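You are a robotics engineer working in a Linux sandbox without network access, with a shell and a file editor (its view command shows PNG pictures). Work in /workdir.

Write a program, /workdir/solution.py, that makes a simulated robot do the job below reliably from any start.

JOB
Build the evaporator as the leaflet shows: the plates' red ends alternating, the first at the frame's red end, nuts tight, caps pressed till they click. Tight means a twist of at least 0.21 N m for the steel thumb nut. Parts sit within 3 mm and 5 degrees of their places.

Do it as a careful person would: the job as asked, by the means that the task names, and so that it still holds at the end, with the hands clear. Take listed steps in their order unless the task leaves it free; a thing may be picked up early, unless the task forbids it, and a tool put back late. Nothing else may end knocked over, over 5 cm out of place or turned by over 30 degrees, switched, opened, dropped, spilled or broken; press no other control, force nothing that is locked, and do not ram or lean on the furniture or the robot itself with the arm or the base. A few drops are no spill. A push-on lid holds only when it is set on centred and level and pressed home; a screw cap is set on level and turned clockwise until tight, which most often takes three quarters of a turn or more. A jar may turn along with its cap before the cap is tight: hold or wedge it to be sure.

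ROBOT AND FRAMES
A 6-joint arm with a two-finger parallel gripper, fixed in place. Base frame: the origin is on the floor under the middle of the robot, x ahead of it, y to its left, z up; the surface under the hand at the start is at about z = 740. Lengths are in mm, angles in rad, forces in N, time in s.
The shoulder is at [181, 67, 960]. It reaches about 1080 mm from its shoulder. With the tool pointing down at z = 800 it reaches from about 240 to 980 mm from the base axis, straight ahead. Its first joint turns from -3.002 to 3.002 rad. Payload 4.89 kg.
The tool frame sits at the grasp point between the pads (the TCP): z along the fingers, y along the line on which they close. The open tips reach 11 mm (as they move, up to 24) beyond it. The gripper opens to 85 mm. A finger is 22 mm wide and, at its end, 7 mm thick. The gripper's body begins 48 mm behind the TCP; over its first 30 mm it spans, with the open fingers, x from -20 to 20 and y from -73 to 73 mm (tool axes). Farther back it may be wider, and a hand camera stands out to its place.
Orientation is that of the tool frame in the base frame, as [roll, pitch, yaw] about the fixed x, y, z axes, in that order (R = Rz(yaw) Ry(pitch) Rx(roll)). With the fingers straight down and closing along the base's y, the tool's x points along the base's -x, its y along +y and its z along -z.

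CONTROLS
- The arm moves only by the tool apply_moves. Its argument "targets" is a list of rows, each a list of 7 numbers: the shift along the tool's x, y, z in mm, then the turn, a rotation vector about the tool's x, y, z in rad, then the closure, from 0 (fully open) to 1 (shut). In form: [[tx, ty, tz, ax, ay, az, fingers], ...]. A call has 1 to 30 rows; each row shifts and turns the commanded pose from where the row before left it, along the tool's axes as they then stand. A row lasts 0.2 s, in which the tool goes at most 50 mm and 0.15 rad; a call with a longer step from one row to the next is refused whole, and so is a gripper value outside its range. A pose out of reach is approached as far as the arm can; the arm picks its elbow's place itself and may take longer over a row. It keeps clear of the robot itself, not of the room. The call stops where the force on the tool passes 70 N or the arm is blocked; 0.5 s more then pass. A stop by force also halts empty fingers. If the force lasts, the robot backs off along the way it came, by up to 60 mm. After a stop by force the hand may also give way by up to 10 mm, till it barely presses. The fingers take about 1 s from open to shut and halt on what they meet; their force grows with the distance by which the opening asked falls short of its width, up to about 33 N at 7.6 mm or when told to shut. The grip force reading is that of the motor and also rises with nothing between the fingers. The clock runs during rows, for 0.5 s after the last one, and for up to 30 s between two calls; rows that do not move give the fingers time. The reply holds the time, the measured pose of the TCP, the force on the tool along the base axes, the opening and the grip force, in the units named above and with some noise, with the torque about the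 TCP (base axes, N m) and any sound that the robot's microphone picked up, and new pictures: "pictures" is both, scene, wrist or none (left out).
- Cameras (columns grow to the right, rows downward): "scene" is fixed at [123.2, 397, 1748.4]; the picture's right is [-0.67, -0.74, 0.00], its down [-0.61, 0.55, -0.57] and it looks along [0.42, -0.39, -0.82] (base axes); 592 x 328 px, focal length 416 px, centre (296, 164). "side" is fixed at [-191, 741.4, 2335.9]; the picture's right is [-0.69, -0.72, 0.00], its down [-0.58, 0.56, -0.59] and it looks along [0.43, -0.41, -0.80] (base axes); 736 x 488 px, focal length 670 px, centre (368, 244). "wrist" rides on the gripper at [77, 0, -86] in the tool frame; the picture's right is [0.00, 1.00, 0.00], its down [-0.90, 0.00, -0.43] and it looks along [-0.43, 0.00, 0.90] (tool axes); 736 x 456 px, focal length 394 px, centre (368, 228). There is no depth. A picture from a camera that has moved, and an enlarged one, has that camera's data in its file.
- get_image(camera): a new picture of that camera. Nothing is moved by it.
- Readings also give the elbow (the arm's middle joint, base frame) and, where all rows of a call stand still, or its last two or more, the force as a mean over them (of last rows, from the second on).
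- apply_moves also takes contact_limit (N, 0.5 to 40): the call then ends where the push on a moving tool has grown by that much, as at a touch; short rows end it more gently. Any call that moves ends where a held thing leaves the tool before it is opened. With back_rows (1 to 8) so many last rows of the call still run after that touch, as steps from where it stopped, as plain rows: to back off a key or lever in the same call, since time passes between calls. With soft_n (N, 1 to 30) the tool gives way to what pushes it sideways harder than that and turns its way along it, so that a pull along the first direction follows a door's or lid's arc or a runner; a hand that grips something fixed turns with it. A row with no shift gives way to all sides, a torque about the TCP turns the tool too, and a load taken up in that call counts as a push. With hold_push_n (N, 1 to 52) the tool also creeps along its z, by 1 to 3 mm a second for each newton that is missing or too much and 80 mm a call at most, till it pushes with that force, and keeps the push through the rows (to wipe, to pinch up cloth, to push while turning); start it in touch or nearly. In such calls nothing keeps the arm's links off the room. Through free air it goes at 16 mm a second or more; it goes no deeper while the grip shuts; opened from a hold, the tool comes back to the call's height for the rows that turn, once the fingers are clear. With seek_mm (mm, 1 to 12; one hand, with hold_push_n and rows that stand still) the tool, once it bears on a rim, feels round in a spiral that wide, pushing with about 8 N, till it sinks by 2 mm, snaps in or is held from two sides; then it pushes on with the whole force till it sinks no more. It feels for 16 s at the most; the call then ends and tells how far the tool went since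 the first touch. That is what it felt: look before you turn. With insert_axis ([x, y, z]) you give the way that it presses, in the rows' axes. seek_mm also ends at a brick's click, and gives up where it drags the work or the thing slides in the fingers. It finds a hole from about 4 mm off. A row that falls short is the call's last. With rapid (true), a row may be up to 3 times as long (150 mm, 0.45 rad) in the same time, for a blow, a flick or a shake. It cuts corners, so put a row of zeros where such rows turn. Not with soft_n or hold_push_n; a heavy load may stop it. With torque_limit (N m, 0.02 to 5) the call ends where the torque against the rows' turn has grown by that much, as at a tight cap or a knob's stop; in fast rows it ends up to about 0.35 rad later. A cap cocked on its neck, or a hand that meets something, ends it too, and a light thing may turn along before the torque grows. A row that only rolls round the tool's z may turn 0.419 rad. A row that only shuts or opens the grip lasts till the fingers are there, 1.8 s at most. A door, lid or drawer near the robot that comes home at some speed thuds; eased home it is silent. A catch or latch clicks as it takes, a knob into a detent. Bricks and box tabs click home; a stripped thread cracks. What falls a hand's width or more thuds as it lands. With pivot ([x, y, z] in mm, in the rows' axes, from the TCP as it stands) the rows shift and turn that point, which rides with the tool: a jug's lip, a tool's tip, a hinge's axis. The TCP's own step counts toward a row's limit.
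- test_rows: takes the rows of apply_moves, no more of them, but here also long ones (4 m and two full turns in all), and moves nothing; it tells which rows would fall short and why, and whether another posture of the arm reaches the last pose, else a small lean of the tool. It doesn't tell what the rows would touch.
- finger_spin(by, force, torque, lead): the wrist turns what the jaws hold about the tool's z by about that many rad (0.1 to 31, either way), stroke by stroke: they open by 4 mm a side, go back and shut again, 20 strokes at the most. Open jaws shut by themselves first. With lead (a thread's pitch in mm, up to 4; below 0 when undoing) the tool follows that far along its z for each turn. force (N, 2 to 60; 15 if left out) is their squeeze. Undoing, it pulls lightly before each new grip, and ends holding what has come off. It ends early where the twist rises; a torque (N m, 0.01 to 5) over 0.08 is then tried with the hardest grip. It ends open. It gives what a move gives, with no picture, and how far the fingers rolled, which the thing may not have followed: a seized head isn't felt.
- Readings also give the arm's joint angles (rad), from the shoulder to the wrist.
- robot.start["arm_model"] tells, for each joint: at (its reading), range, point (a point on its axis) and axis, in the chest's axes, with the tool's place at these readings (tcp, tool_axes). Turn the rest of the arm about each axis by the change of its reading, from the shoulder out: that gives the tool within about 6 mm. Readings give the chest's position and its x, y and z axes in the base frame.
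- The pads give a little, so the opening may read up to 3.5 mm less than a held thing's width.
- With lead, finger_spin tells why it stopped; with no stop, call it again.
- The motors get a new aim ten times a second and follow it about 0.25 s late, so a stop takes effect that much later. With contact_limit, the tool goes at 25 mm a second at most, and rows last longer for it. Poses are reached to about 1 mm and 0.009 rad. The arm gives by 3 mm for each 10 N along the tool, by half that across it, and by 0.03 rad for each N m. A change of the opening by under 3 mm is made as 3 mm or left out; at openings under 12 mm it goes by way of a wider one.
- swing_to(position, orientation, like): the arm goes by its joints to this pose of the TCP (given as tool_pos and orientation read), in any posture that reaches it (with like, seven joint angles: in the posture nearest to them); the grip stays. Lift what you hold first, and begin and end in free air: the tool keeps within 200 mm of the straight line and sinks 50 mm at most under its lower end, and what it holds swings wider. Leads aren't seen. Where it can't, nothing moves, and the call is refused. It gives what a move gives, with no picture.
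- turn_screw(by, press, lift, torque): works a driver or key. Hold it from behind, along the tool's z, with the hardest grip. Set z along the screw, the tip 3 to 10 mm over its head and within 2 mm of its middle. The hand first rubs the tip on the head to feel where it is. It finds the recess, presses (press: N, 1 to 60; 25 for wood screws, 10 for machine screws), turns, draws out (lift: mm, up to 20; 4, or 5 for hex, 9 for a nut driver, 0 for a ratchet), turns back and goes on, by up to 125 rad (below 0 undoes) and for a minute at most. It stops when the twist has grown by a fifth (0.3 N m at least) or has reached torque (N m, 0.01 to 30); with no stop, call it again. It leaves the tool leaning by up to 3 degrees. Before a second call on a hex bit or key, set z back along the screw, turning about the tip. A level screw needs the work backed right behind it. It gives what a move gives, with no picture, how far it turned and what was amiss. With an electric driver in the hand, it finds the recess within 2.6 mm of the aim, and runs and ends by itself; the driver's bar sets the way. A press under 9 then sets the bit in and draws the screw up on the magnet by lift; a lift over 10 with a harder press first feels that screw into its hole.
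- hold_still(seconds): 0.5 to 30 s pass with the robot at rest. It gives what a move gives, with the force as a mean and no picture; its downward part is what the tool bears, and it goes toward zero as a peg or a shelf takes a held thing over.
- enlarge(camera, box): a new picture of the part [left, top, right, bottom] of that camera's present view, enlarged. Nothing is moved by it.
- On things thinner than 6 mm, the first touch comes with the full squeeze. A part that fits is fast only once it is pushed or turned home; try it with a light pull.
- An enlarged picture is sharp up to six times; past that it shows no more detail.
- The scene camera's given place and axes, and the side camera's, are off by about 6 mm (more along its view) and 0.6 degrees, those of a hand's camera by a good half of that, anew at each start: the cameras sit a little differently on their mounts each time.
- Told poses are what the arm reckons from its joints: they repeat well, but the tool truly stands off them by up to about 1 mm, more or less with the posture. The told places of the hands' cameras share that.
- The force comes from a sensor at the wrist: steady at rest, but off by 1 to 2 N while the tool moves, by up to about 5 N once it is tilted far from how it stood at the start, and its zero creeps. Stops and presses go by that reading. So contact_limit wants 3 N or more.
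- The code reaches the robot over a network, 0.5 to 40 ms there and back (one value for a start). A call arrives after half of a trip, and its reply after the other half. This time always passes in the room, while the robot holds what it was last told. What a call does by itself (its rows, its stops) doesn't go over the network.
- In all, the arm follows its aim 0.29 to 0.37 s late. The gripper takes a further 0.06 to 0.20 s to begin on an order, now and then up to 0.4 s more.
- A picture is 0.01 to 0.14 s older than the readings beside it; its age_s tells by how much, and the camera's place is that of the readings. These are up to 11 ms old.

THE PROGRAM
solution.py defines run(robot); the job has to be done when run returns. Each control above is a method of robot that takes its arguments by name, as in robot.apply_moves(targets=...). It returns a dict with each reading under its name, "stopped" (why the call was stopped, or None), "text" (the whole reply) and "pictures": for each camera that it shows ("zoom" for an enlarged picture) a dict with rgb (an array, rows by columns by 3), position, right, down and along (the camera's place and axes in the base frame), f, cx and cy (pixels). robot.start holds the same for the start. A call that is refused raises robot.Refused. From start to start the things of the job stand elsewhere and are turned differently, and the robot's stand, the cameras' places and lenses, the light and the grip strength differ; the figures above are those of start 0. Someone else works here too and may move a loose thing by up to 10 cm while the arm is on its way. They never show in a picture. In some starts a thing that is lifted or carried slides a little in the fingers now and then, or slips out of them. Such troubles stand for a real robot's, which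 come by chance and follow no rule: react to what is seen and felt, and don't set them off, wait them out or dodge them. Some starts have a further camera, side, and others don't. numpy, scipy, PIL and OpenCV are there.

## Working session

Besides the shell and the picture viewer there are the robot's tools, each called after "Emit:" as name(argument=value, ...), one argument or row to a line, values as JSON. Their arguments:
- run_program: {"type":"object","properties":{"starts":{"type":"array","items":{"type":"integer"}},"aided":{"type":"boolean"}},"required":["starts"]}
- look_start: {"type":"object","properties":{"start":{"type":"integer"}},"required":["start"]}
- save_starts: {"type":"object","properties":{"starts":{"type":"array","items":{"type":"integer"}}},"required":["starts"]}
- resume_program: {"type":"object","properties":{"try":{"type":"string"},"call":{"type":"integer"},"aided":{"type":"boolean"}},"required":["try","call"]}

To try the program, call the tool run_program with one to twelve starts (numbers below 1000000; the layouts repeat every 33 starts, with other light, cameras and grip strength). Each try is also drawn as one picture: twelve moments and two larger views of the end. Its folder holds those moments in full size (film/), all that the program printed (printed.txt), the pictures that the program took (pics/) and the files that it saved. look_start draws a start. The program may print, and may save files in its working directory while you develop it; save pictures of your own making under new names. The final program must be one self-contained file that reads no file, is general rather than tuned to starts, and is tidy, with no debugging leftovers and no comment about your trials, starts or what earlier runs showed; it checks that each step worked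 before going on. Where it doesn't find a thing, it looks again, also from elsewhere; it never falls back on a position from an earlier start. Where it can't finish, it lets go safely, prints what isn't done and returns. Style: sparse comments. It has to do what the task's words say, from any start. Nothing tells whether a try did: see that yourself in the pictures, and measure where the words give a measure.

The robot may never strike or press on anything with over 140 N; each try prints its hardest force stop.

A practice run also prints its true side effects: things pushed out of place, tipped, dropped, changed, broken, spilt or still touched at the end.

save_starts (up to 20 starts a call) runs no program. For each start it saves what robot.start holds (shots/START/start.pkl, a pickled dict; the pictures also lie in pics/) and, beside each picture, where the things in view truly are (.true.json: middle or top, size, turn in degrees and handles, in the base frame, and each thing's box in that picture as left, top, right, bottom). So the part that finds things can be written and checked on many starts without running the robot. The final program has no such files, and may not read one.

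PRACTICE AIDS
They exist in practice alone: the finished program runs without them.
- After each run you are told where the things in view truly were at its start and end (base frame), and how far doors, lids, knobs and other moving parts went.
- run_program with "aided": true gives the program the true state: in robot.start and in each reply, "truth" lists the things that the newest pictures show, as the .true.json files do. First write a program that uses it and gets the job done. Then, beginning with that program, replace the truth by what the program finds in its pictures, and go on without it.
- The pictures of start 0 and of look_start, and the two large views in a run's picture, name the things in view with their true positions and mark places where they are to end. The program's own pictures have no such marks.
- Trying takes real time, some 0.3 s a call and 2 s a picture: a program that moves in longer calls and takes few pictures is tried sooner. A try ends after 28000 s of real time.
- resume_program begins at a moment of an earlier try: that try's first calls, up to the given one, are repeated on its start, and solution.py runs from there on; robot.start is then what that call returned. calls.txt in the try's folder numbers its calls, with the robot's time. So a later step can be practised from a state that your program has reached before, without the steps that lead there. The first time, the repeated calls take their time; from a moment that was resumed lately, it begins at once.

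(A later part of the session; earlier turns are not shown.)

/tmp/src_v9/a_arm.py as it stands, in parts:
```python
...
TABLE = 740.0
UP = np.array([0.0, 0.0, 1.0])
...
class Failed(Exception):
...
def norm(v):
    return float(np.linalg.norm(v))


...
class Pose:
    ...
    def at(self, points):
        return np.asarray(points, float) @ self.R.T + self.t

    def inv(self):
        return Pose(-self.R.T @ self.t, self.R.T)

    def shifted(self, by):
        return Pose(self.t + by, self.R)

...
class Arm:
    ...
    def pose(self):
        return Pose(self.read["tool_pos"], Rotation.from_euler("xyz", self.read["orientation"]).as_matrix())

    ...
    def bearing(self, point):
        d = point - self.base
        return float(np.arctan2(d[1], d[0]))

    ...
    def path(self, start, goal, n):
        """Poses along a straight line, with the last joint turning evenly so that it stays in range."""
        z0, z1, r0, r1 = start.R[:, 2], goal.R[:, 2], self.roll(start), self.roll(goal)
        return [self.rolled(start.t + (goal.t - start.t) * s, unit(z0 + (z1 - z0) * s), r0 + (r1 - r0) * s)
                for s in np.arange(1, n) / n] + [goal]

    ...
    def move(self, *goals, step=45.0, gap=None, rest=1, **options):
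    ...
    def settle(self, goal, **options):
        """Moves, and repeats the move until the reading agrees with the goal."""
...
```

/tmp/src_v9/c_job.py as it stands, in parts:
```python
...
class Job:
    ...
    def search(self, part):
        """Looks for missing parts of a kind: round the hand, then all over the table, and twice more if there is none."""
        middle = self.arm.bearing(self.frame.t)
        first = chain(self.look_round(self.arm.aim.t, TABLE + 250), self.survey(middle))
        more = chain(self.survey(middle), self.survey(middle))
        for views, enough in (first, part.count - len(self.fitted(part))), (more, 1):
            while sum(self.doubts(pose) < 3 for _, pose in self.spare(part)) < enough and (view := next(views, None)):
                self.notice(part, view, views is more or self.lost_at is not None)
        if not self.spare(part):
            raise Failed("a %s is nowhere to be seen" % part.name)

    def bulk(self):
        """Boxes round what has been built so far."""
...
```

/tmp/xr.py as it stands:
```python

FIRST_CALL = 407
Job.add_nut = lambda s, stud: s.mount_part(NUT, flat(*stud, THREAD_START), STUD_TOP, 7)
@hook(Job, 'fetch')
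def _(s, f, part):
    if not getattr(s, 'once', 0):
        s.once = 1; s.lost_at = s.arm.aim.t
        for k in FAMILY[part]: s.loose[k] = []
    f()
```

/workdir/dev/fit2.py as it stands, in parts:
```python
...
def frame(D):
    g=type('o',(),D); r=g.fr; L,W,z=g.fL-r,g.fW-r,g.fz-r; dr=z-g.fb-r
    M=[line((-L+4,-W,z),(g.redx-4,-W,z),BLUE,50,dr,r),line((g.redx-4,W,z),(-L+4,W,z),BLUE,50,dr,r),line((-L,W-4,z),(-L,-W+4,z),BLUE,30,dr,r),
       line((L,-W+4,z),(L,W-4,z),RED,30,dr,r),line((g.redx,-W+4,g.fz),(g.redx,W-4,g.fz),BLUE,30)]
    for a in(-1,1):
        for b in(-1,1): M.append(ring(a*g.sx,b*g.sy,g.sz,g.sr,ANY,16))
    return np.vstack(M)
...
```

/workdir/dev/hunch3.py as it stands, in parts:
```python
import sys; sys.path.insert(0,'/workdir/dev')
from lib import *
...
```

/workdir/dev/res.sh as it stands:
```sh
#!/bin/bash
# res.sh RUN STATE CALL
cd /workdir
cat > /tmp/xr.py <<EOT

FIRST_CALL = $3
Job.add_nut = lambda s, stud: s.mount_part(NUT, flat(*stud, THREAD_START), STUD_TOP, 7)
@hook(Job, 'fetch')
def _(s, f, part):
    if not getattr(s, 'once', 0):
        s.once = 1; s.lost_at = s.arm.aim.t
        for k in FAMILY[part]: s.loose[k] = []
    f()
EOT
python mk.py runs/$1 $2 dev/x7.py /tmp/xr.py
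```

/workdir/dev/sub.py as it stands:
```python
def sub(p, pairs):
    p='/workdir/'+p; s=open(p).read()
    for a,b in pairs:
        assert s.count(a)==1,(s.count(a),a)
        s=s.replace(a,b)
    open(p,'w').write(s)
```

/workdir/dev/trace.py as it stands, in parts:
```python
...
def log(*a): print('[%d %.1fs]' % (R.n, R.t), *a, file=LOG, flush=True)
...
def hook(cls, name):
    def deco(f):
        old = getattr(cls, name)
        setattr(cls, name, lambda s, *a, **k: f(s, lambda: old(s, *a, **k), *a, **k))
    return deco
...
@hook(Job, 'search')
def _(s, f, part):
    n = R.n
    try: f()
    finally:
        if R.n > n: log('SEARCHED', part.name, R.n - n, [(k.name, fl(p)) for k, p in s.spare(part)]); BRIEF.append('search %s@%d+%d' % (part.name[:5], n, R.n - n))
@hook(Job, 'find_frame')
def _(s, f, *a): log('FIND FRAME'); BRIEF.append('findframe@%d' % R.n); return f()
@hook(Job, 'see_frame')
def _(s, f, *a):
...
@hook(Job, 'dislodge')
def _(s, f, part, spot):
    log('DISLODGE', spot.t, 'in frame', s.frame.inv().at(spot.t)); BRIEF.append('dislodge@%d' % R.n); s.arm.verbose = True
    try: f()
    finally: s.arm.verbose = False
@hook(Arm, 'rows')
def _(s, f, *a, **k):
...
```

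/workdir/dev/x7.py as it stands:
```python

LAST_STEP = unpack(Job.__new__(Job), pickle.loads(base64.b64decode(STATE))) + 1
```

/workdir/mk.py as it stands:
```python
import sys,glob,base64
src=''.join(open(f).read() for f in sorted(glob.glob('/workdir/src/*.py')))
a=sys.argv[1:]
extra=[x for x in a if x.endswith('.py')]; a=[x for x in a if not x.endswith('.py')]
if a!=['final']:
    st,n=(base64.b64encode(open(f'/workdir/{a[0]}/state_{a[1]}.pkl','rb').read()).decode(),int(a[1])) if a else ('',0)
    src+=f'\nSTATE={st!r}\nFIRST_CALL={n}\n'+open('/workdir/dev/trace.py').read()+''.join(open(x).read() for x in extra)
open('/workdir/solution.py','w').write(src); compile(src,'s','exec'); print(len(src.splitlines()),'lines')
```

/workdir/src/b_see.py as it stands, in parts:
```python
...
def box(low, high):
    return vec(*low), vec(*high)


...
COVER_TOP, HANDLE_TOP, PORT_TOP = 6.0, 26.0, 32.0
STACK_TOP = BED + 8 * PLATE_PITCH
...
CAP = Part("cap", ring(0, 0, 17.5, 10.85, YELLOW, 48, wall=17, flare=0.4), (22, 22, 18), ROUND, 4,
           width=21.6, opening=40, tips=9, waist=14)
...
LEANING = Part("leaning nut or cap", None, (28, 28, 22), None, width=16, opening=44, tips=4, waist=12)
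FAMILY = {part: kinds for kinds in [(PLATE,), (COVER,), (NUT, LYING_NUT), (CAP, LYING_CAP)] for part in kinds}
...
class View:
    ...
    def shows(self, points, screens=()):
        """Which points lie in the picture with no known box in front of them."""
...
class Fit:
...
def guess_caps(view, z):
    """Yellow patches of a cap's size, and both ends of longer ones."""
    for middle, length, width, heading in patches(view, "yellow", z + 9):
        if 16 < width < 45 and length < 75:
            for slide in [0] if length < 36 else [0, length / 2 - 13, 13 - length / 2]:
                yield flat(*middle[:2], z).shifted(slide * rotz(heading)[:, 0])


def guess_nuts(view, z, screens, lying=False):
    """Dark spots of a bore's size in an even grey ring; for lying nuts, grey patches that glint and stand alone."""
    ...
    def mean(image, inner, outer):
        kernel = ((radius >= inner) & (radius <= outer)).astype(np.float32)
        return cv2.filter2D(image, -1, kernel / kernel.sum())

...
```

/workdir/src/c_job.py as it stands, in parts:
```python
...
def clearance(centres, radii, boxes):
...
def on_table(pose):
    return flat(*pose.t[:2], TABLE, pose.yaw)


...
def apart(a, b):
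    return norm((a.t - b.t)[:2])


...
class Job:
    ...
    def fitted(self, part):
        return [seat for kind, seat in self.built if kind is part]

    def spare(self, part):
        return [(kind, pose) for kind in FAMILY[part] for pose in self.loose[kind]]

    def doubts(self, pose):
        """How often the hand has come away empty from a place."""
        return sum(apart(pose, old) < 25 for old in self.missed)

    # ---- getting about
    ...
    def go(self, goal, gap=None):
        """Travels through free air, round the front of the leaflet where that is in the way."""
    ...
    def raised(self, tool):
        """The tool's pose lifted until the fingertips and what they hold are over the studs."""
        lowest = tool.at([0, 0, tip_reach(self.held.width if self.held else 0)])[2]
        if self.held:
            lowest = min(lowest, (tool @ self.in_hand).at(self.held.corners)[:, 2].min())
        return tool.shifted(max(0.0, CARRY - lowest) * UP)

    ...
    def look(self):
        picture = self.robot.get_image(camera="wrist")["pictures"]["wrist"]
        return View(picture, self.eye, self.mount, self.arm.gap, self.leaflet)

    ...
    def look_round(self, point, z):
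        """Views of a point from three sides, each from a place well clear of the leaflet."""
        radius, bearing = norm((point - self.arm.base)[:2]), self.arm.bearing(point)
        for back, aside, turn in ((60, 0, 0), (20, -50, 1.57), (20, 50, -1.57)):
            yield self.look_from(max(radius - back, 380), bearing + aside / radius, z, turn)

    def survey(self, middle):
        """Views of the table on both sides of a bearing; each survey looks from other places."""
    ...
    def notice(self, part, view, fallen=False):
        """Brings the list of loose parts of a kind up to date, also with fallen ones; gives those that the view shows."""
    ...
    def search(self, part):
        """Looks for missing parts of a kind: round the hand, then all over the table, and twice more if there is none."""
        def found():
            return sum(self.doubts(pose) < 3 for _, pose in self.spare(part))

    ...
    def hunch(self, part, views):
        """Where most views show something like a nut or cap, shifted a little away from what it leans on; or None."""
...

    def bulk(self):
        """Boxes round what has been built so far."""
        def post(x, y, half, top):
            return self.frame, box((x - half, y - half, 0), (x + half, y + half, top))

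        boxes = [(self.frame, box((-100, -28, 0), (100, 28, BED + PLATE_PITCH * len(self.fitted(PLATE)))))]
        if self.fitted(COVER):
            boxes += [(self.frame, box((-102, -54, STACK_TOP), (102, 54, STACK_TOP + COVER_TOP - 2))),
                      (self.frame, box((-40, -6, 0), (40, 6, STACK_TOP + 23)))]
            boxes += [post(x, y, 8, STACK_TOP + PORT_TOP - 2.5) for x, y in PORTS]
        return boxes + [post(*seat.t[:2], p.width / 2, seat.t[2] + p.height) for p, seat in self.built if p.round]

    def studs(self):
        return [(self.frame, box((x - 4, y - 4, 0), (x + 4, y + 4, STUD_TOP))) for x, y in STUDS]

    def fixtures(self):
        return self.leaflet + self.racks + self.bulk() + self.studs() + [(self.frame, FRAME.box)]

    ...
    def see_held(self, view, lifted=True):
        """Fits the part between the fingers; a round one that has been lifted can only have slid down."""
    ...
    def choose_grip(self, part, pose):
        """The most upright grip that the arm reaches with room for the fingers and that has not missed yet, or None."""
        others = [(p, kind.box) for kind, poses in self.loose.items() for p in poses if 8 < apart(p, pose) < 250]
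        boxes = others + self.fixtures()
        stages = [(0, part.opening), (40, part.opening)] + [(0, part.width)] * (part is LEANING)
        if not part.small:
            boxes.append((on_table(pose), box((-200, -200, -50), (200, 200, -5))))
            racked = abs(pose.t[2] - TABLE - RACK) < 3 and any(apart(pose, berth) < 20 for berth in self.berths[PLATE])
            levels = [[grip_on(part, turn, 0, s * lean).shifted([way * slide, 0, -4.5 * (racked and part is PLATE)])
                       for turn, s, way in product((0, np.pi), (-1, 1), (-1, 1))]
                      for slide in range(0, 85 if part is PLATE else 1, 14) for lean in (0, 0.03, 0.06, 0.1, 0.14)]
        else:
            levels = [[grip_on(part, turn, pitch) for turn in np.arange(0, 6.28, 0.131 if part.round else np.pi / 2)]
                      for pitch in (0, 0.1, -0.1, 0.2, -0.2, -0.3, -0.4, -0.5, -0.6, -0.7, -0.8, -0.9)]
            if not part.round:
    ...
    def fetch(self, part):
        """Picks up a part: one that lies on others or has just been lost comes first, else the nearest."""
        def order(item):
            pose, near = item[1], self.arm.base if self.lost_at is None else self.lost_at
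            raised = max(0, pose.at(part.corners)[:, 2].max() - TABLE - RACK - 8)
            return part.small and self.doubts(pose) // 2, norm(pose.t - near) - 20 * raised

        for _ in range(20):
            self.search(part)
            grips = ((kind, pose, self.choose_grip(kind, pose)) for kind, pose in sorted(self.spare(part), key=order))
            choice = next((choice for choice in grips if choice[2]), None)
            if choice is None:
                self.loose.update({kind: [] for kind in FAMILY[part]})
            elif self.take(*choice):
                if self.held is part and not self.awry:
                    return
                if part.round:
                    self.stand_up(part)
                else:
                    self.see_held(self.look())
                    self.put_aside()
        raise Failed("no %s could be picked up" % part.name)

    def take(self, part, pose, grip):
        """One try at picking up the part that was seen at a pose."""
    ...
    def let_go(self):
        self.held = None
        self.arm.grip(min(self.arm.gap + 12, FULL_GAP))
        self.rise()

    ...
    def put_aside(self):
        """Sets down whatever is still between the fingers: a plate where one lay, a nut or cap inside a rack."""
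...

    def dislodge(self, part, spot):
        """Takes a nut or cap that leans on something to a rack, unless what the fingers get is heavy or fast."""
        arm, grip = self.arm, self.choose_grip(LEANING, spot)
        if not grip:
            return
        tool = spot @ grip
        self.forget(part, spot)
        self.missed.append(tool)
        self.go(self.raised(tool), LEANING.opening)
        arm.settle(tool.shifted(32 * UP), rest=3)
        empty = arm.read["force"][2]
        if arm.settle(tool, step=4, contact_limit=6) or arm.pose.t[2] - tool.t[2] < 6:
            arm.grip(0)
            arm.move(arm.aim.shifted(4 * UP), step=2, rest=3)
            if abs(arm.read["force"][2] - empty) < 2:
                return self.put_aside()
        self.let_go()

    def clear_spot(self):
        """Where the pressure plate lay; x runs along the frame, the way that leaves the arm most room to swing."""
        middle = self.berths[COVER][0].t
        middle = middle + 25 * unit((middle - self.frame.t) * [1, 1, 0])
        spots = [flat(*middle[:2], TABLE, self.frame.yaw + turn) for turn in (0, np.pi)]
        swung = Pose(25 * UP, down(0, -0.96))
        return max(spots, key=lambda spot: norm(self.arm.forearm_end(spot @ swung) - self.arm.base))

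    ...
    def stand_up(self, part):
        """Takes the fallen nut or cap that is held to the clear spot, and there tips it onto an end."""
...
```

View /workdir/m1.png

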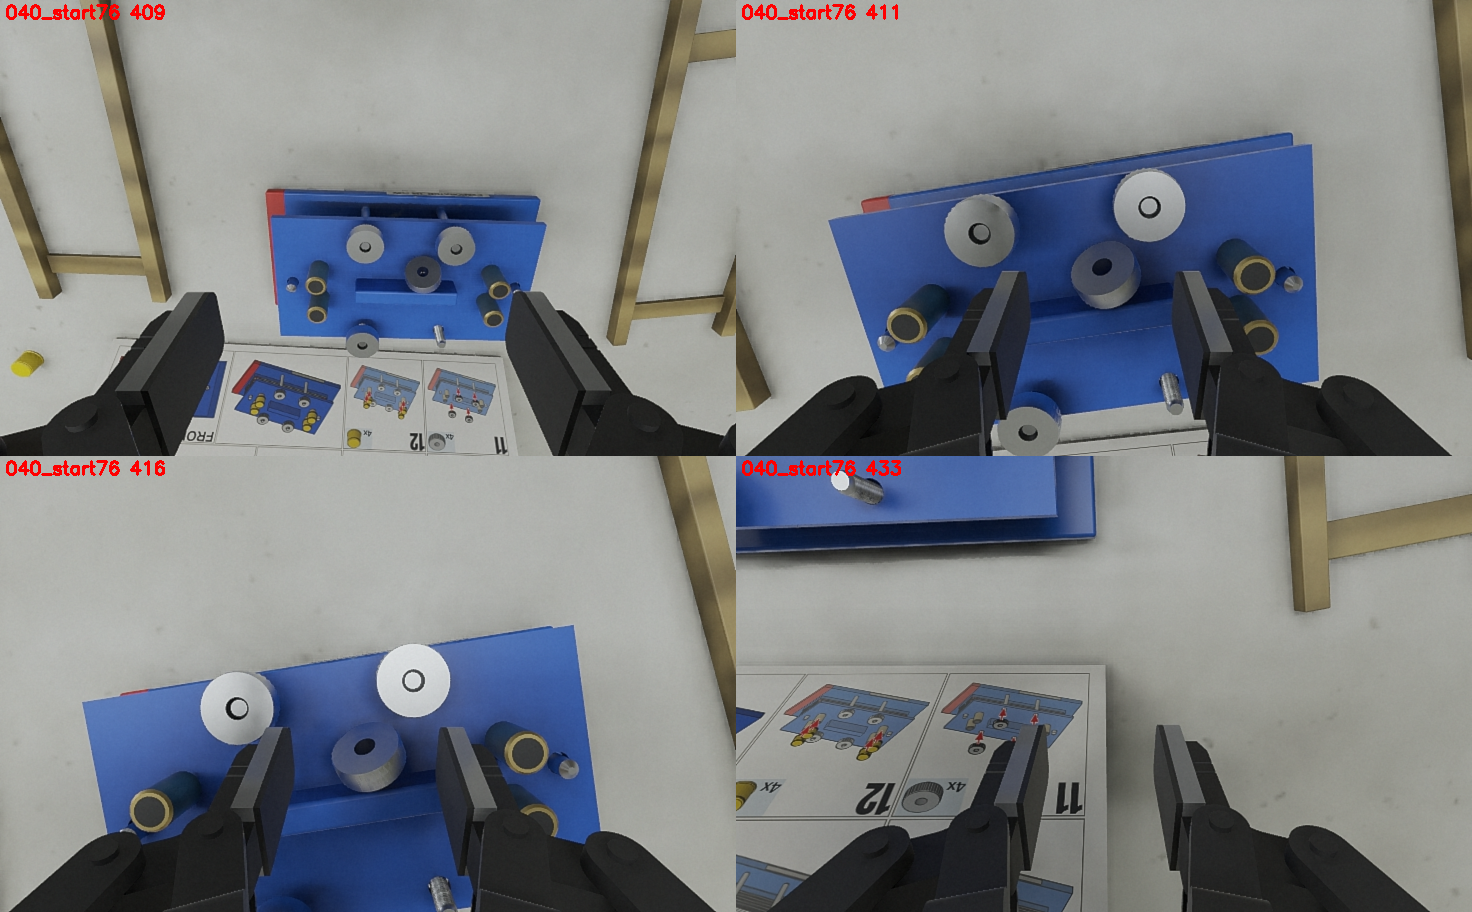

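```bash
cd /workdir && cat > /tmp/e3.py <<'EOF'
import sys; sys.path.insert(0,'/workdir/dev')
from sub import sub
s=open('/workdir/src/c_job.py').read()
a=s.index('        def found():'); b=s.index('    def bulk(self):')
s=s[:a]+'''        middle = self.arm.bearing(self.frame.t)
        first = chain(self.look_round(self.arm.aim.t, TABLE + 250), self.survey(middle))
        more = chain(self.survey(middle), self.survey(middle))
        for views, enough in (first, part.count - len(self.fitted(part))), (more, 1):
            while sum(self.doubts(pose) < 3 for _, pose in self.spare(part)) < enough and (view := next(views, None)):
                self.notice(part, view, views is more or self.lost_at is not None)
        if not self.spare(part) and not (part.small and self.dislodge(part)):
            raise Failed("a %s is nowhere to be seen" % part.name)

'''+s[b:]
a=s.index('    def dislodge(self'); b=s.index('    def clear_spot(self):')
s=s[:a]+'''    def hunch(self, part):
        """Where most views show something like a nut or cap, shifted a little away from what it leans on; or None."""
        def room(spot):
            return min(clearance([spot + 12 * UP], 0, fixed), 13)

        def votes(spot):
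            return sum(norm(spot - other) < 8 for other in spots) - 2 * sum(norm(spot - old) < 16 for old in self.probed)

        built, fixed, spots = self.bulk() + self.studs(), self.fixtures(), []
        cover, middle = [(self.frame, box((-95, -47, -5), (95, 47, 5)))], self.arm.bearing(self.frame.t)
        views = chain(self.look_round(self.frame.t, TABLE + 250), *(self.survey(middle) for _ in range(3)))
        for view, z in product(views, (TABLE, TABLE + STACK_TOP + COVER_TOP)):
            guesses = guess_caps(view, z) if part is CAP else guess_nuts(view, z, built, lying=True)
            resting = [pose.t for pose in guesses if z == TABLE or clearance([on_table(pose).t], 0, cover) < 0]
            spots += [spot for spot in resting[:6] if room(spot) > 3 and view.shows(spot + 15 * UP, built)[0]]
        best = max(spots, key=votes, default=None)
        if best is None or votes(best) < 3:
            return None
        best = np.mean([spot for spot in spots if norm(spot - best) < 8], 0)
        self.probed.append(best)
        shifts = np.mgrid[-5:6, -5:6, 0:1].reshape(3, -1).T
        return Pose(best + max(shifts, key=lambda shift: room(best + shift) - 0.3 * norm(shift)))

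    def dislodge(self, part):
        """Tries to take a nut or cap that leans on something to a rack; tells whether there was a place to try."""
        arm, spot = self.arm, self.hunch(part)
        grip = spot and self.choose_grip(LEANING, spot)
        if not grip:
            return False
        tool = spot @ grip
        self.loose.update({kind: [] for kind in FAMILY[part]})
        self.missed.append(tool)
        self.go(self.raised(tool), LEANING.opening)
        arm.settle(tool.shifted(32 * UP), rest=3)
        unloaded = arm.read["force"][2]
        if arm.settle(tool, step=4, contact_limit=6) or arm.pose.t[2] - tool.t[2] < 6:
            arm.grip(0)
            arm.move(arm.aim.shifted(4 * UP), step=2, rest=3)
            if abs(arm.read["force"][2] - unloaded) < 2:
                self.put_aside()
        self.let_go()
        return True

'''+s[b:]
open('/workdir/src/c_job.py','w').write(s)
sub('src/c_job.py',[('''        for _ in range(20):
            self.search(part)''','''        misses = 0
        for _ in range(30):
            self.search(part)'''),
('''            elif self.take(*choice):
                if self.held is part and not self.awry:
                    return
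                if part.round:
                    self.stand_up(part)
                else:
                    self.see_held(self.look())
                    self.put_aside()
''','''            if choice is None or not self.take(*choice):
                misses += 1
                if part.small and misses % 4 == 0:
                    self.dislodge(part)
            elif self.held is part and not self.awry:
                return
            elif part.round:
                self.stand_up(part)
            else:
                self.see_held(self.look())
                self.put_aside()
''')])
sub('dev/trace.py',[('''def _(s, f, part, spot):
    log('DISLODGE', spot.t, 'in frame', s.frame.inv().at(spot.t)); BRIEF.append('dislodge@%d' % R.n); s.arm.verbose = True
    try: f()
    finally: s.arm.verbose = False
''','''def _(s, f, part):
    BRIEF.append('dislodge@%d' % R.n)
    try: return f()
    finally: s.arm.verbose = False
@hook(Job, 'hunch')
def _(s, f, part):
    spot = f(); log('HUNCH', spot and (spot.t, 'in frame', s.frame.inv().at(spot.t))); s.arm.verbose = True; return spot
''')])
EOF
python /tmp/e3.py && dev/res.sh 037_start76 407 407
```

```text
1665 lines
```

Emit:
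resume_program(
  try="runs/037_start76",
  call=407,
)

```text
start 76: the program ran to its end; ended at 2097 s after 686 calls; force stops 0; side effects: none; picture: runs/041_start76/film.png
truly, at the start (base frame, mm): evaporator frame middle [600.0, -439.0, 780.0], turned -133.0 degrees; channel plate middle [639.0, -124.0, 756.0], turned -124.0 degrees; channel plate middle [239.0, -492.0, 756.0], turned -135.0 degrees; channel plate middle [706.0, -173.0, 756.0], turned -125.0 degrees; channel plate middle [299.0, -550.0, 756.0], turned -136.0 degrees; channel plate middle [773.0, -222.0, 756.0], turned -124.0 degrees; channel plate middle [359.0, -608.0, 756.0], turned -135.0 degrees; channel plate middle [841.0, -270.0, 756.0], turned -125.0 degrees; channel plate middle [418.0, -665.0, 756.0], turned -136.0 degrees; blue pressure plate middle [448.0, -263.0, 756.0], turned -135.0 degrees; steel thumb nut middle [715.0, 8.0, 748.0], turned -151.0 degrees; steel thumb nut middle [810.0, 26.0, 748.0], turned 119.0 degrees; steel thumb nut middle [892.0, -29.0, 748.0], turned -172.0 degrees; steel thumb nut middle [1006.0, -123.0, 748.0], turned 107.0 degrees; yellow port cap middle [233.0, -694.0, 749.0], turned -144.0 degrees; yellow port cap middle [124.0, -572.0, 749.0], turned 52.0 degrees
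truly, at the end (base frame, mm): evaporator frame middle [600.0, -439.0, 780.0], turned -133.0 degrees; blue pressure plate middle [600.0, -440.0, 812.0], turned -134.0 degrees; steel thumb nut middle [589.0, -384.0, 816.0], turned -75.0 degrees; steel thumb nut middle [611.0, -495.0, 816.0], turned 75.0 degrees; steel thumb nut middle [656.0, -447.0, 816.0], turned -115.0 degrees; steel thumb nut middle [544.0, -432.0, 816.0], turned 63.0 degrees; yellow port cap middle [233.0, -694.0, 749.0], turned -144.0 degrees; yellow port cap middle [124.0, -572.0, 749.0], turned 52.0 degrees; yellow port cap middle [260.0, -759.0, 749.0], turned -179.0 degrees; yellow port cap middle [436.0, -832.0, 749.0], turned -25.0 degrees; evaporator leaflet middle [696.0, -656.0, 873.0], turned -135.0 degrees; plate rest middle [739.0, -199.0, 747.0], turned -125.0 degrees; plate rest middle [329.0, -579.0, 747.0], turned -134.0 degrees
The evaporator is built.
1093 search nut@407+4 miss lying@413 search nut@413+6 miss lying@421 search nut@421+9 miss lying@432 search nut@432+2 miss nut@436 dislodge@436 search nut@509+27 miss lying@538 search nut@538+11 miss lying@551 search nut@551+44 miss lying@597 search nut@597+26 miss nut@625 dislodge@625 search nut@696+27 miss lying@725 search nut@725+26 miss lying@753 search nut@753+6 miss lying@762 search nut@762+49 miss lying@813 dislodge@813 search nut@885+27 miss lying@914 search nut@914+26 miss lying@942 miss lying@944 search nut@944+25 miss lying@971 dislodge@971 search nut@1065+2
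```

```bash
cd /workdir && grep -E "HUNCH|   at |take nut|PUT|placed|  !" runs/041_start76/log.txt | cut -c1-150
```

```text
[434 661.9s]  take nut [ 590.2 -415.   802. ] y-0.0 tilt0.0
[444 686.0s]    ! {} [-31.5, -663.6, 1059.0] F [0.2, 0.2, -0.5] gap 85.1  {'out of reach, approached as far as the arm can': "row 17 (row 17: the arm 
[501 748.8s] HUNCH (array([ 593.1, -417.8,  802. ]), 'in frame', array([-10.7, -19. ,  62. ]))
[502 767.0s]      at [ 586.  -424.2  863.9] yaw 45 F [0.6, -3.4, -0.2] None gap 44.6
[503 768.4s]      at [ 586.1 -425.2  862. ] yaw 45 F [0.3, -2.3, -0.1] [0.25, -2.42, -0.11] gap 44.6
[504 769.8s]      at [ 586.2 -425.2  861.1] yaw 45 F [0.8, -2.4, -0.4] [0.61, -2.51, -0.41] gap 44.6
[505 771.2s]      at [ 586.8 -423.9  861.2] yaw 45 F [0.6, -2.8, -0.3] [0.62, -3.1, -0.2] gap 44.6
[506 772.7s]      at [ 586.  -424.1  862.2] yaw 45 F [0.9, -2.9, -0.2] [0.77, -2.93, -0.24] gap 44.6
[507 774.8s]    ! {'contact_limit': 6} [585.9, -424.5, 843.4] F [0.4, -2.5, 0.9] gap 44.6 stopped in row 8: the force on the tool changed by as much a
[507 774.8s]      at [ 585.9 -424.5  843.4] yaw 45 F [0.4, -2.5, 0.9] None gap 44.6
[508 776.0s]      at [ 585.9 -424.5  843.4] yaw 45 F [0.4, -3.0, 0.0] [0.54, -2.79, 0.25] gap 56.4
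[509 777.0s]      at [ 586.  -424.4  864. ] yaw 45 F [0.5, -3.1, -1.1] None gap 56.4
[517 804.8s]    ! {} [-29.8, -661.0, 1059.9] F [0.8, -0.1, -0.6] gap 85.1  {'out of reach, approached as far as the arm can': "row 16 (row 16: the arm
[580 979.8s]    ! {} [-12.3, -627.2, 1059.9] F [-0.8, 0.9, -0.1] gap 85.1  {'out of reach, approached as far as the arm can': "row 3 (row 3: the arm w
[623 1092.8s]  take nut [ 591.3 -414.6  802. ] y-0.0 tilt0.0
[633 1120.7s]    ! {} [-34.3, -666.7, 1059.4] F [-0.2, 0.2, -0.7] gap 85.1  {'out of reach, approached as far as the arm can': "row 17 (row 17: the ar
[690 1182.2s] HUNCH (array([ 593.3, -417.7,  802. ]), 'in frame', array([-10.9, -18.9,  62. ]))
[691 1203.3s]      at [ 590.3 -427.6  865.1] yaw 67 F [0.9, -1.3, -0.9] None gap 43.9
[692 1204.7s]      at [ 590.4 -427.6  862. ] yaw 67 F [1.0, -2.0, -0.4] [1.05, -1.95, -0.68] gap 43.9
[693 1206.2s]      at [ 590.1 -426.6  861.9] yaw 67 F [0.8, -2.4, -0.3] [0.8, -2.05, -0.44] gap 43.9
[694 1208.2s]    ! {'contact_limit': 6} [589.9, -426.7, 843.1] F [1.3, -1.8, 1.0] gap 43.9 stopped in row 8: the force on the tool changed by as much 
[694 1208.2s]      at [ 589.9 -426.7  843.1] yaw 68 F [1.3, -1.8, 1.0] None gap 43.9
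[695 1209.5s]      at [ 590.  -426.7  843.1] yaw 68 F [1.1, -2.0, -0.3] [1.01, -1.9, -0.2] gap 56.1
[696 1210.5s]      at [ 589.9 -426.7  864.7] yaw 68 F [0.9, -1.1, -1.1] None gap 56.1
[704 1240.5s]    ! {} [-30.2, -661.9, 1060.7] F [-0.3, -0.3, -0.1] gap 84.8  {'out of reach, approached as far as the arm can': "row 16 (row 16: the a
[770 1438.2s]    ! {} [-32.4, -663.6, 1058.8] F [-0.9, -0.2, -0.6] gap 85.1  {'out of reach, approached as far as the arm can': "row 20 (row 20: the a
[821 1570.4s]    ! {} [-29.5, -661.6, 1058.7] F [-0.1, 0.0, 0.2] gap 84.8  {'out of reach, approached as far as the arm can': "row 17 (row 17: the arm
[878 1634.9s] HUNCH (array([ 593.3, -416.8,  802. ]), 'in frame', array([-11.5, -19.4,  62. ]))
[879 1655.8s]      at [ 595.7 -426.6  865.3] yaw 105 F [0.6, 0.5, 0.0] None gap 43.9
[880 1658.2s]      at [ 595.7 -426.5  861.4] yaw 105 F [0.9, 0.4, 0.1] [1.22, 0.04, 0.2] gap 43.9
[881 1659.6s]      at [ 595.4 -425.7  861.5] yaw 105 F [1.5, -0.2, -0.1] [1.36, -0.23, 0.08] gap 43.9
[882 1661.0s]      at [ 595.4 -425.7  861.5] yaw 105 F [1.6, -0.3, 0.0] [1.36, -0.3, 0.15] gap 43.9
[883 1663.0s]    ! {'contact_limit': 6} [595.2, -425.9, 843.4] F [2.0, 0.3, 0.9] gap 43.9 stopped in row 7: the force on the tool changed by as much a
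[883 1663.0s]      at [ 595.2 -425.9  843.4] yaw 105 F [2.0, 0.3, 0.9] None gap 43.9
[884 1664.6s]      at [ 596.1 -425.7  843.4] yaw 105 F [1.6, -0.1, -0.5] [1.66, -0.11, 0.28] gap 56.1
[885 1665.6s]      at [ 596.2 -425.6  864.4] yaw 105 F [1.0, 0.0, -1.0] None gap 56.1
[893 1694.0s]    ! {} [-29.2, -661.8, 1059.9] F [0.2, -0.1, -0.7] gap 84.8  {'out of reach, approached as far as the arm can': "row 17 (row 17: the ar
[952 1863.6s]    ! {} [-33.2, -664.7, 1060.7] F [-0.2, 1.2, -0.3] gap 85.1  {'out of reach, approached as far as the arm can': "row 18 (row 18: the ar
[1015 1972.1s]    ! {} [-11.5, -626.3, 1060.1] F [-0.2, 1.2, -0.6] gap 85.1  {'out of reach, approached as far as the arm can': "row 3 (row 3: the arm
[1036 1995.0s] HUNCH (array([ 592.9, -417.7,  802. ]), 'in frame', array([-10.6, -19.1,  62. ]))
[1037 2014.9s]      at [ 594.1 -419.5  872.3] yaw 127 F [-1.1, 1.0, -0.6] None gap 44.6
[1038 2016.3s]      at [ 594.2 -419.4  863.1] yaw 127 F [0.5, 0.8, -0.5] [0.16, 0.7, -0.45] gap 44.6
[1039 2018.8s]      at [ 593.7 -418.8  831.7] yaw 128 F [-0.7, 1.9, 0.5] None gap 44.6
[1040 2019.8s]      at [ 593.7 -418.8  831.5] yaw 128 F [-0.8, 1.9, 0.7] [-0.99, 1.75, 0.55] gap 44.6
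[1041 2020.8s]      at [ 593.7 -418.8  831.5] yaw 128 F [-1.1, 1.7, -0.1] [-0.9, 1.62, 0.33] gap 44.6
[1042 2021.9s]      at [ 593.7 -418.9  831.5] yaw 128 F [-0.6, 1.6, 0.2] [-0.84, 1.57, 0.31] gap 44.6
[1043 2022.9s]      at [ 593.7 -418.9  831.5] yaw 128 F [-0.9, 1.4, 0.0] [-0.75, 1.51, 0.25] gap 44.6
[1044 2023.9s]      at [ 593.7 -418.9  831.5] yaw 128 F [-0.7, 1.6, 0.4] [-0.7, 1.45, 0.22] gap 44.6
[1045 2025.6s]      at [ 594.  -419.   831.7] yaw 128 F [0.3, 0.5, -0.4] [-0.12, 0.8, -0.13] gap 29.0
[1046 2027.2s]      at [ 594.3 -419.7  835.3] yaw 128 F [-0.7, 1.5, -1.9] [-0.3, 1.14, -1.69] gap 29.0
[1047 2028.2s]      at [ 594.3 -419.8  835.3] yaw 128 F [-0.7, 1.7, -1.9] [-0.56, 1.33, -1.78] gap 29.0
[1048 2029.5s]      at [ 593.8 -419.   873.4] yaw 128 F [0.4, 0.6, -2.9] None gap 28.7
[1049 2033.1s]      at [ 738.2 -196.4  873.6] yaw -125 F [-1.0, 0.5, -0.9] None gap 28.7
[1050 2037.3s]      at [ 738.5 -196.9  790. ] yaw -124 F [-0.3, 0.8, 0.1] None gap 28.7
[1051 2038.3s]      at [ 738.4 -196.8  790. ] yaw -124 F [0.0, 1.1, 0.1] [-0.1, 1.07, 0.09] gap 28.7
[1052 2039.4s]      at [ 738.4 -196.8  790. ] yaw -124 F [-0.5, 1.1, -0.1] [-0.13, 1.07, 0.1] gap 28.7
[1053 2040.4s]      at [ 738.4 -196.8  790. ] yaw -124 F [-0.1, 1.2, -0.1] [-0.11, 1.1, 0.04] gap 28.7
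[1054 2041.4s]      at [ 738.4 -196.8  790. ] yaw -124 F [-0.5, 0.9, -0.1] [-0.07, 1.09, 0.08] gap 28.7
[1055 2042.5s]      at [ 738.4 -196.8  790. ] yaw -124 F [-0.1, 1.0, 0.0] [-0.1, 1.07, 0.12] gap 28.7
[1056 2044.8s]    ! {'contact_limit': 4} [738.6, -197.5, 770.1] F [0.1, 1.2, 0.4] gap 28.4 stopped in row 9: the force on the tool changed by as much 
[1056 2044.8s]      at [ 738.6 -197.5  770.1] yaw -124 F [0.1, 1.2, 0.4] None gap 28.4
[1057 2046.1s]      at [ 738.6 -197.5  770.1] yaw -124 F [0.4, 1.3, 0.7] [0.18, 1.45, 0.32] gap 32.0
[1058 2047.9s]      at [ 738.6 -197.5  770.2] yaw -124 F [0.2, 1.8, 0.1] [0.15, 1.42, 0.3] gap 85.1
[1059 2048.9s]      at [ 738.6 -197.5  770.2] yaw -124 F [0.2, 1.5, 0.3] [0.13, 1.43, 0.3] gap 85.1
[1060 2050.8s]      at [ 738.7 -197.3  874. ] yaw -124 F [-0.2, -0.3, -1.2] None gap 85.1
[1061 2052.8s]      at [ 738.7 -197.3  874. ] yaw -124 F [-0.2, 0.1, -0.8] [-0.07, -0.12, -1.06] gap 0.0
[1062 2054.0s]      at [ 738.7 -197.3  874. ] yaw -124 F [0.0, 0.2, -1.3] [-0.07, -0.13, -1.05] gap 11.9
[1063 2055.0s]      at [ 738.7 -197.3  874. ] yaw -124 F [0.1, 0.1, -1.2] [-0.08, -0.09, -1.08] gap 11.9
[1063 2055.0s] PUT ASIDE at [ 738.7 -197.3  874. ]
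[1064 2056.5s]      at [ 738.7 -197.3  874. ] yaw -124 F [0.0, 0.2, -0.8] [-0.08, -0.13, -1.07] gap 24.1
[1065 2057.5s]      at [ 738.7 -197.3  874. ] yaw -124 F [0.4, -0.2, -0.7] [-0.06, -0.1, -1.04] gap 24.1
[1067 2060.2s]  take nut [ 747.6 -181.   740. ] y0.0 tilt0.0
[1088 2090.9s]    ! {'contact_limit': 5} [655.9, -447.3, 834.2] F [-0.6, 1.6, 0.7] gap 26.4 stopped in row 6: the force on the tool changed by as much
[1088 2090.9s]  placed: over by [ 0.4 -0.5  0.1] F [-0.6  1.6  0.7]
```

```bash
cd /workdir && cat > /tmp/e4.py <<'EOF'
import sys; sys.path.insert(0,'/workdir/dev')
from sub import sub
sub('src/c_job.py',[
('''        stages = [(0, part.opening), (40, part.opening)] + [(0, part.width)] * (part is LEANING)
''','''        stages = [(0, part.opening), (40, part.opening)] + [(0, part.width)] * (part is LEANING)
        tried = self.probed if part is LEANING else self.missed
'''),
('''                                 for old in self.missed)
                    worth''','''                                 for old in tried)
                    worth'''),
('''            return sum(norm(spot - other) < 8 for other in spots) - 2 * sum(norm(spot - old) < 16 for old in self.probed)''',
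'''            return sum(norm(spot - other) < 8 for other in spots) - 2 * sum(apart(Pose(spot), p) < 25 for p in self.probed)'''),
('''        self.probed.append(best)
''',''),
('''        self.missed.append(tool)
        self.go(self.raised(tool), LEANING.opening)''','''        self.probed.append(tool)
        self.go(self.raised(tool), LEANING.opening)'''),
('''        if arm.settle(tool, step=4, contact_limit=6) or arm.pose.t[2] - tool.t[2] < 6:
            arm.grip(0)
            arm.move(arm.aim.shifted(4 * UP), step=2, rest=3)
            if abs(arm.read["force"][2] - unloaded) < 2:
                self.put_aside()
        self.let_go()
        return True
''','''        arrived = arm.settle(tool, step=4, contact_limit=6) or arm.pose.t[2] - tool.t[2] < 6
        if arrived:
            arm.grip(0)
            arm.move(arm.aim.shifted(4 * UP), step=2, rest=3)
        if arrived and abs(arm.read["force"][2] - unloaded) < 2.5:
            self.put_aside()
        else:
            self.let_go()
        return True
''')])
EOF
python /tmp/e4.py && dev/res.sh 037_start68 440 465 && grep -n "PUT ASIDE" runs/037_start68/log.txt | sed -n 7,9p
```

```text
1667 lines
185:[458 672.6s] PUT ASIDE at [ 421.5 -544.   875.4]
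265:[1166 2486.8s] PUT ASIDE at [ 296.8 -586.8  883.1]
291:[1230 2578.4s] PUT ASIDE at [ 315.9 -618.7  882.5]
```

Emit:
resume_program(
  try="runs/037_start68",
  call=465,
)

```text
start 68: the program ran to its end; ended at 1019 s after 175 calls; force stops 0; side effects: none; picture: runs/042_start68/film.png
truly, at the start (base frame, mm): evaporator frame middle [455.0, -512.0, 780.0], turned 43.0 degrees; channel plate middle [509.0, -219.0, 756.0], turned -134.0 degrees; channel plate middle [155.0, -599.0, 756.0], turned -131.0 degrees; channel plate middle [568.0, -278.0, 756.0], turned -134.0 degrees; channel plate middle [219.0, -652.0, 756.0], turned -132.0 degrees; channel plate middle [626.0, -337.0, 756.0], turned -134.0 degrees; channel plate middle [283.0, -705.0, 756.0], turned -131.0 degrees; channel plate middle [685.0, -395.0, 756.0], turned -134.0 degrees; channel plate middle [347.0, -758.0, 756.0], turned -132.0 degrees; blue pressure plate middle [306.0, -406.0, 756.0], turned -135.0 degrees; steel thumb nut middle [738.0, -135.0, 748.0], turned 167.0 degrees; steel thumb nut middle [721.0, -239.0, 748.0], turned 59.0 degrees; steel thumb nut middle [811.0, -183.0, 748.0], turned 170.0 degrees; steel thumb nut middle [855.0, -366.0, 748.0], turned -107.0 degrees; yellow port cap middle [15.0, -722.0, 749.0], turned -17.0 degrees; yellow port cap middle [83.0, -758.0, 749.0], turned 155.0 degrees
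truly, at the end (base frame, mm): evaporator frame middle [455.0, -511.0, 780.0], turned 43.0 degrees; channel plate middle [455.0, -511.0, 766.0], turned 43.0 degrees; channel plate middle [455.0, -512.0, 774.0], turned 43.0 degrees; channel plate middle [454.0, -511.0, 770.0], turned -137.0 degrees; channel plate middle [455.0, -511.0, 782.0], turned 44.0 degrees; channel plate middle [455.0, -511.0, 778.0], turned -137.0 degrees; channel plate middle [455.0, -511.0, 786.0], turned -136.0 degrees; channel plate middle [455.0, -511.0, 790.0], turned 43.0 degrees; channel plate middle [455.0, -511.0, 794.0], turned -137.0 degrees; blue pressure plate middle [454.0, -512.0, 812.0], turned -136.0 degrees; steel thumb nut middle [462.0, -567.0, 816.0], turned 10.0 degrees; steel thumb nut middle [447.0, -455.0, 816.0], turned 13.0 degrees; steel thumb nut middle [510.0, -522.0, 816.0], turned 80.0 degrees; steel thumb nut middle [399.0, -500.0, 816.0], turned -111.0 degrees; yellow port cap middle [15.0, -722.0, 749.0], turned -17.0 degrees; yellow port cap middle [83.0, -758.0, 749.0], turned 155.0 degrees
The evaporator is built.
640 search nut@465+6 miss lying@473 search nut@473+6 miss lying@481 search nut@481+36 miss nut@526 search nut@526+2 miss lying@530 dislodge@530 search nut@616+2
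```

```bash
cd /workdir && grep -E "HUNCH|   at |take nut|PUT|placed" runs/042_start68/log.txt | cut -c1-130 | head -24; dev/res.sh 038_start89 456 471
```

```text
[517 825.6s]  take nut [ 416.1 -548.2  802. ] y0.0 tilt0.0
[595 931.7s] HUNCH (array([ 420. , -546.7,  802. ]), 'in frame', array([-50.6,  -1.9,  62. ]))
[596 950.6s]      at [ 419.4 -548.2  873.2] yaw 45 F [0.6, 0.0, 0.0] None gap 43.6
[597 952.1s]      at [ 418.5 -548.1  864.1] yaw 45 F [0.6, -0.1, 0.0] [0.9, -0.06, 0.13] gap 43.6
[598 954.8s]      at [ 417.9 -548.4  832.1] yaw 45 F [-2.6, 0.0, 2.0] None gap 43.2
[599 955.8s]      at [ 417.9 -548.4  832.1] yaw 45 F [-2.6, -0.2, 2.1] [-2.39, 0.02, 2.06] gap 43.2
[600 956.9s]      at [ 417.9 -548.4  832.1] yaw 45 F [-2.5, 0.2, 1.8] [-2.41, 0.01, 2.03] gap 43.2
[601 958.0s]      at [ 417.9 -548.4  832.1] yaw 45 F [-2.5, 0.2, 1.7] [-2.37, 0.02, 1.99] gap 43.2
[602 959.1s]      at [ 417.9 -548.4  832. ] yaw 45 F [-2.6, -0.1, 1.7] [-2.35, 0.01, 1.96] gap 43.2
[603 960.8s]      at [ 418.8 -548.   831.7] yaw 45 F [1.4, 1.2, -0.1] [0.2, 0.51, 0.3] gap 26.3
[604 962.5s]      at [ 419.  -547.9  835.8] yaw 45 F [0.9, 0.0, -0.4] [0.7, 0.11, -0.58] gap 26.3
[605 963.6s]      at [ 418.9 -547.9  835.8] yaw 45 F [0.5, -0.1, -0.7] [0.69, -0.06, -0.53] gap 26.3
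[606 964.9s]      at [ 418.9 -548.   873.2] yaw 45 F [0.9, -0.3, -0.8] None gap 26.3
[607 966.9s]      at [ 250.8 -679.1  873.9] yaw 49 F [1.0, 0.2, -0.1] None gap 26.3
[608 971.1s]      at [ 251.4 -678.5  791. ] yaw 49 F [1.2, -0.3, 0.0] None gap 26.3
[609 973.8s]      at [ 251.4 -678.8  764.9] yaw 49 F [1.0, -0.8, 0.2] None gap 26.3
[610 975.1s]      at [ 251.4 -678.8  764.9] yaw 49 F [1.1, -0.6, 0.6] [1.03, -0.59, 0.51] gap 30.2
[611 977.0s]      at [ 251.4 -678.9  765. ] yaw 49 F [1.0, -0.3, 0.8] [1.0, -0.61, 0.68] gap 85.3
[612 978.1s]      at [ 251.4 -678.9  765. ] yaw 49 F [0.8, -0.5, 1.0] [1.0, -0.6, 0.7] gap 85.3
[613 980.0s]      at [ 251.2 -678.2  873.6] yaw 49 F [0.9, -0.2, 0.2] None gap 85.3
[614 982.1s]      at [ 251.2 -678.2  873.6] yaw 49 F [0.3, -0.4, 0.0] [0.62, -0.31, 0.02] gap 0.0
[615 983.4s]      at [ 251.2 -678.2  873.6] yaw 49 F [0.7, -0.1, 0.0] [0.59, -0.33, 0.04] gap 11.9
[616 984.5s]      at [ 251.2 -678.2  873.6] yaw 49 F [0.6, -0.3, 0.0] None gap 11.9
[616 984.5s] PUT ASIDE at [ 251.2 -678.2  873.6]
1667 lines
```

Emit:
resume_program(
  try="runs/038_start89",
  call=471,
)

```text
start 89: the program ran to its end; ended at 1380 s after 386 calls; force stops 0; side effects: none; picture: runs/043_start89/film.png
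truly, at the start (base frame, mm): evaporator frame middle [460.0, -465.0, 780.0], turned -134.0 degrees; channel plate middle [522.0, -106.0, 756.0], turned -134.0 degrees; channel plate middle [127.0, -522.0, 756.0], turned -130.0 degrees; channel plate middle [581.0, -165.0, 756.0], turned -135.0 degrees; channel plate middle [191.0, -575.0, 756.0], turned -131.0 degrees; channel plate middle [640.0, -223.0, 756.0], turned -134.0 degrees; channel plate middle [256.0, -627.0, 756.0], turned -130.0 degrees; channel plate middle [698.0, -282.0, 756.0], turned -135.0 degrees; channel plate middle [320.0, -680.0, 756.0], turned -131.0 degrees; blue pressure plate middle [357.0, -322.0, 756.0], turned -141.0 degrees; steel thumb nut middle [677.0, -14.0, 748.0], turned -56.0 degrees; steel thumb nut middle [726.0, -54.0, 748.0], turned -91.0 degrees; steel thumb nut middle [806.0, -116.0, 748.0], turned 49.0 degrees; steel thumb nut middle [916.0, -313.0, 748.0], turned 63.0 degrees; yellow port cap middle [-61.0, -683.0, 749.0], turned -169.0 degrees; yellow port cap middle [36.0, -767.0, 749.0], turned -22.0 degrees
truly, at the end (base frame, mm): evaporator frame middle [460.0, -465.0, 780.0], turned -134.0 degrees; channel plate middle [460.0, -465.0, 766.0], turned -134.0 degrees; channel plate middle [461.0, -466.0, 770.0], turned 46.0 degrees; channel plate middle [461.0, -465.0, 774.0], turned -134.0 degrees; channel plate middle [460.0, -465.0, 778.0], turned 46.0 degrees; channel plate middle [460.0, -465.0, 782.0], turned -134.0 degrees; channel plate middle [460.0, -465.0, 786.0], turned 46.0 degrees; channel plate middle [460.0, -465.0, 790.0], turned -134.0 degrees; channel plate middle [460.0, -466.0, 794.0], turned 46.0 degrees; blue pressure plate middle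 [461.0, -465.0, 812.0], turned -133.0 degrees; steel thumb nut middle [450.0, -410.0, 810.0], turned -172.0 degrees; steel thumb nut middle [471.0, -521.0, 810.0], turned 149.0 degrees; steel thumb nut middle [404.0, -457.0, 810.0], turned -70.0 degrees; steel thumb nut middle [516.0, -473.0, 816.0], turned 145.0 degrees; yellow port cap middle [-61.0, -683.0, 749.0], turned -169.0 degrees; yellow port cap middle [36.0, -767.0, 749.0], turned -22.0 degrees
The evaporator is built.
857 search nut@471+4 miss lying@477 search nut@477+38 miss lying@517 search nut@517+4 miss lying@523 search nut@523+4 miss lying@530 dislodge@530 slip none@605 search nut@610+4 miss nut@621 miss lying@629 miss nut@635 search nut@635+2 miss nut@639 dislodge@639 search nut@730+2 standup nut@743 slip nut@789 search nut@792+2 standup nut@804
```

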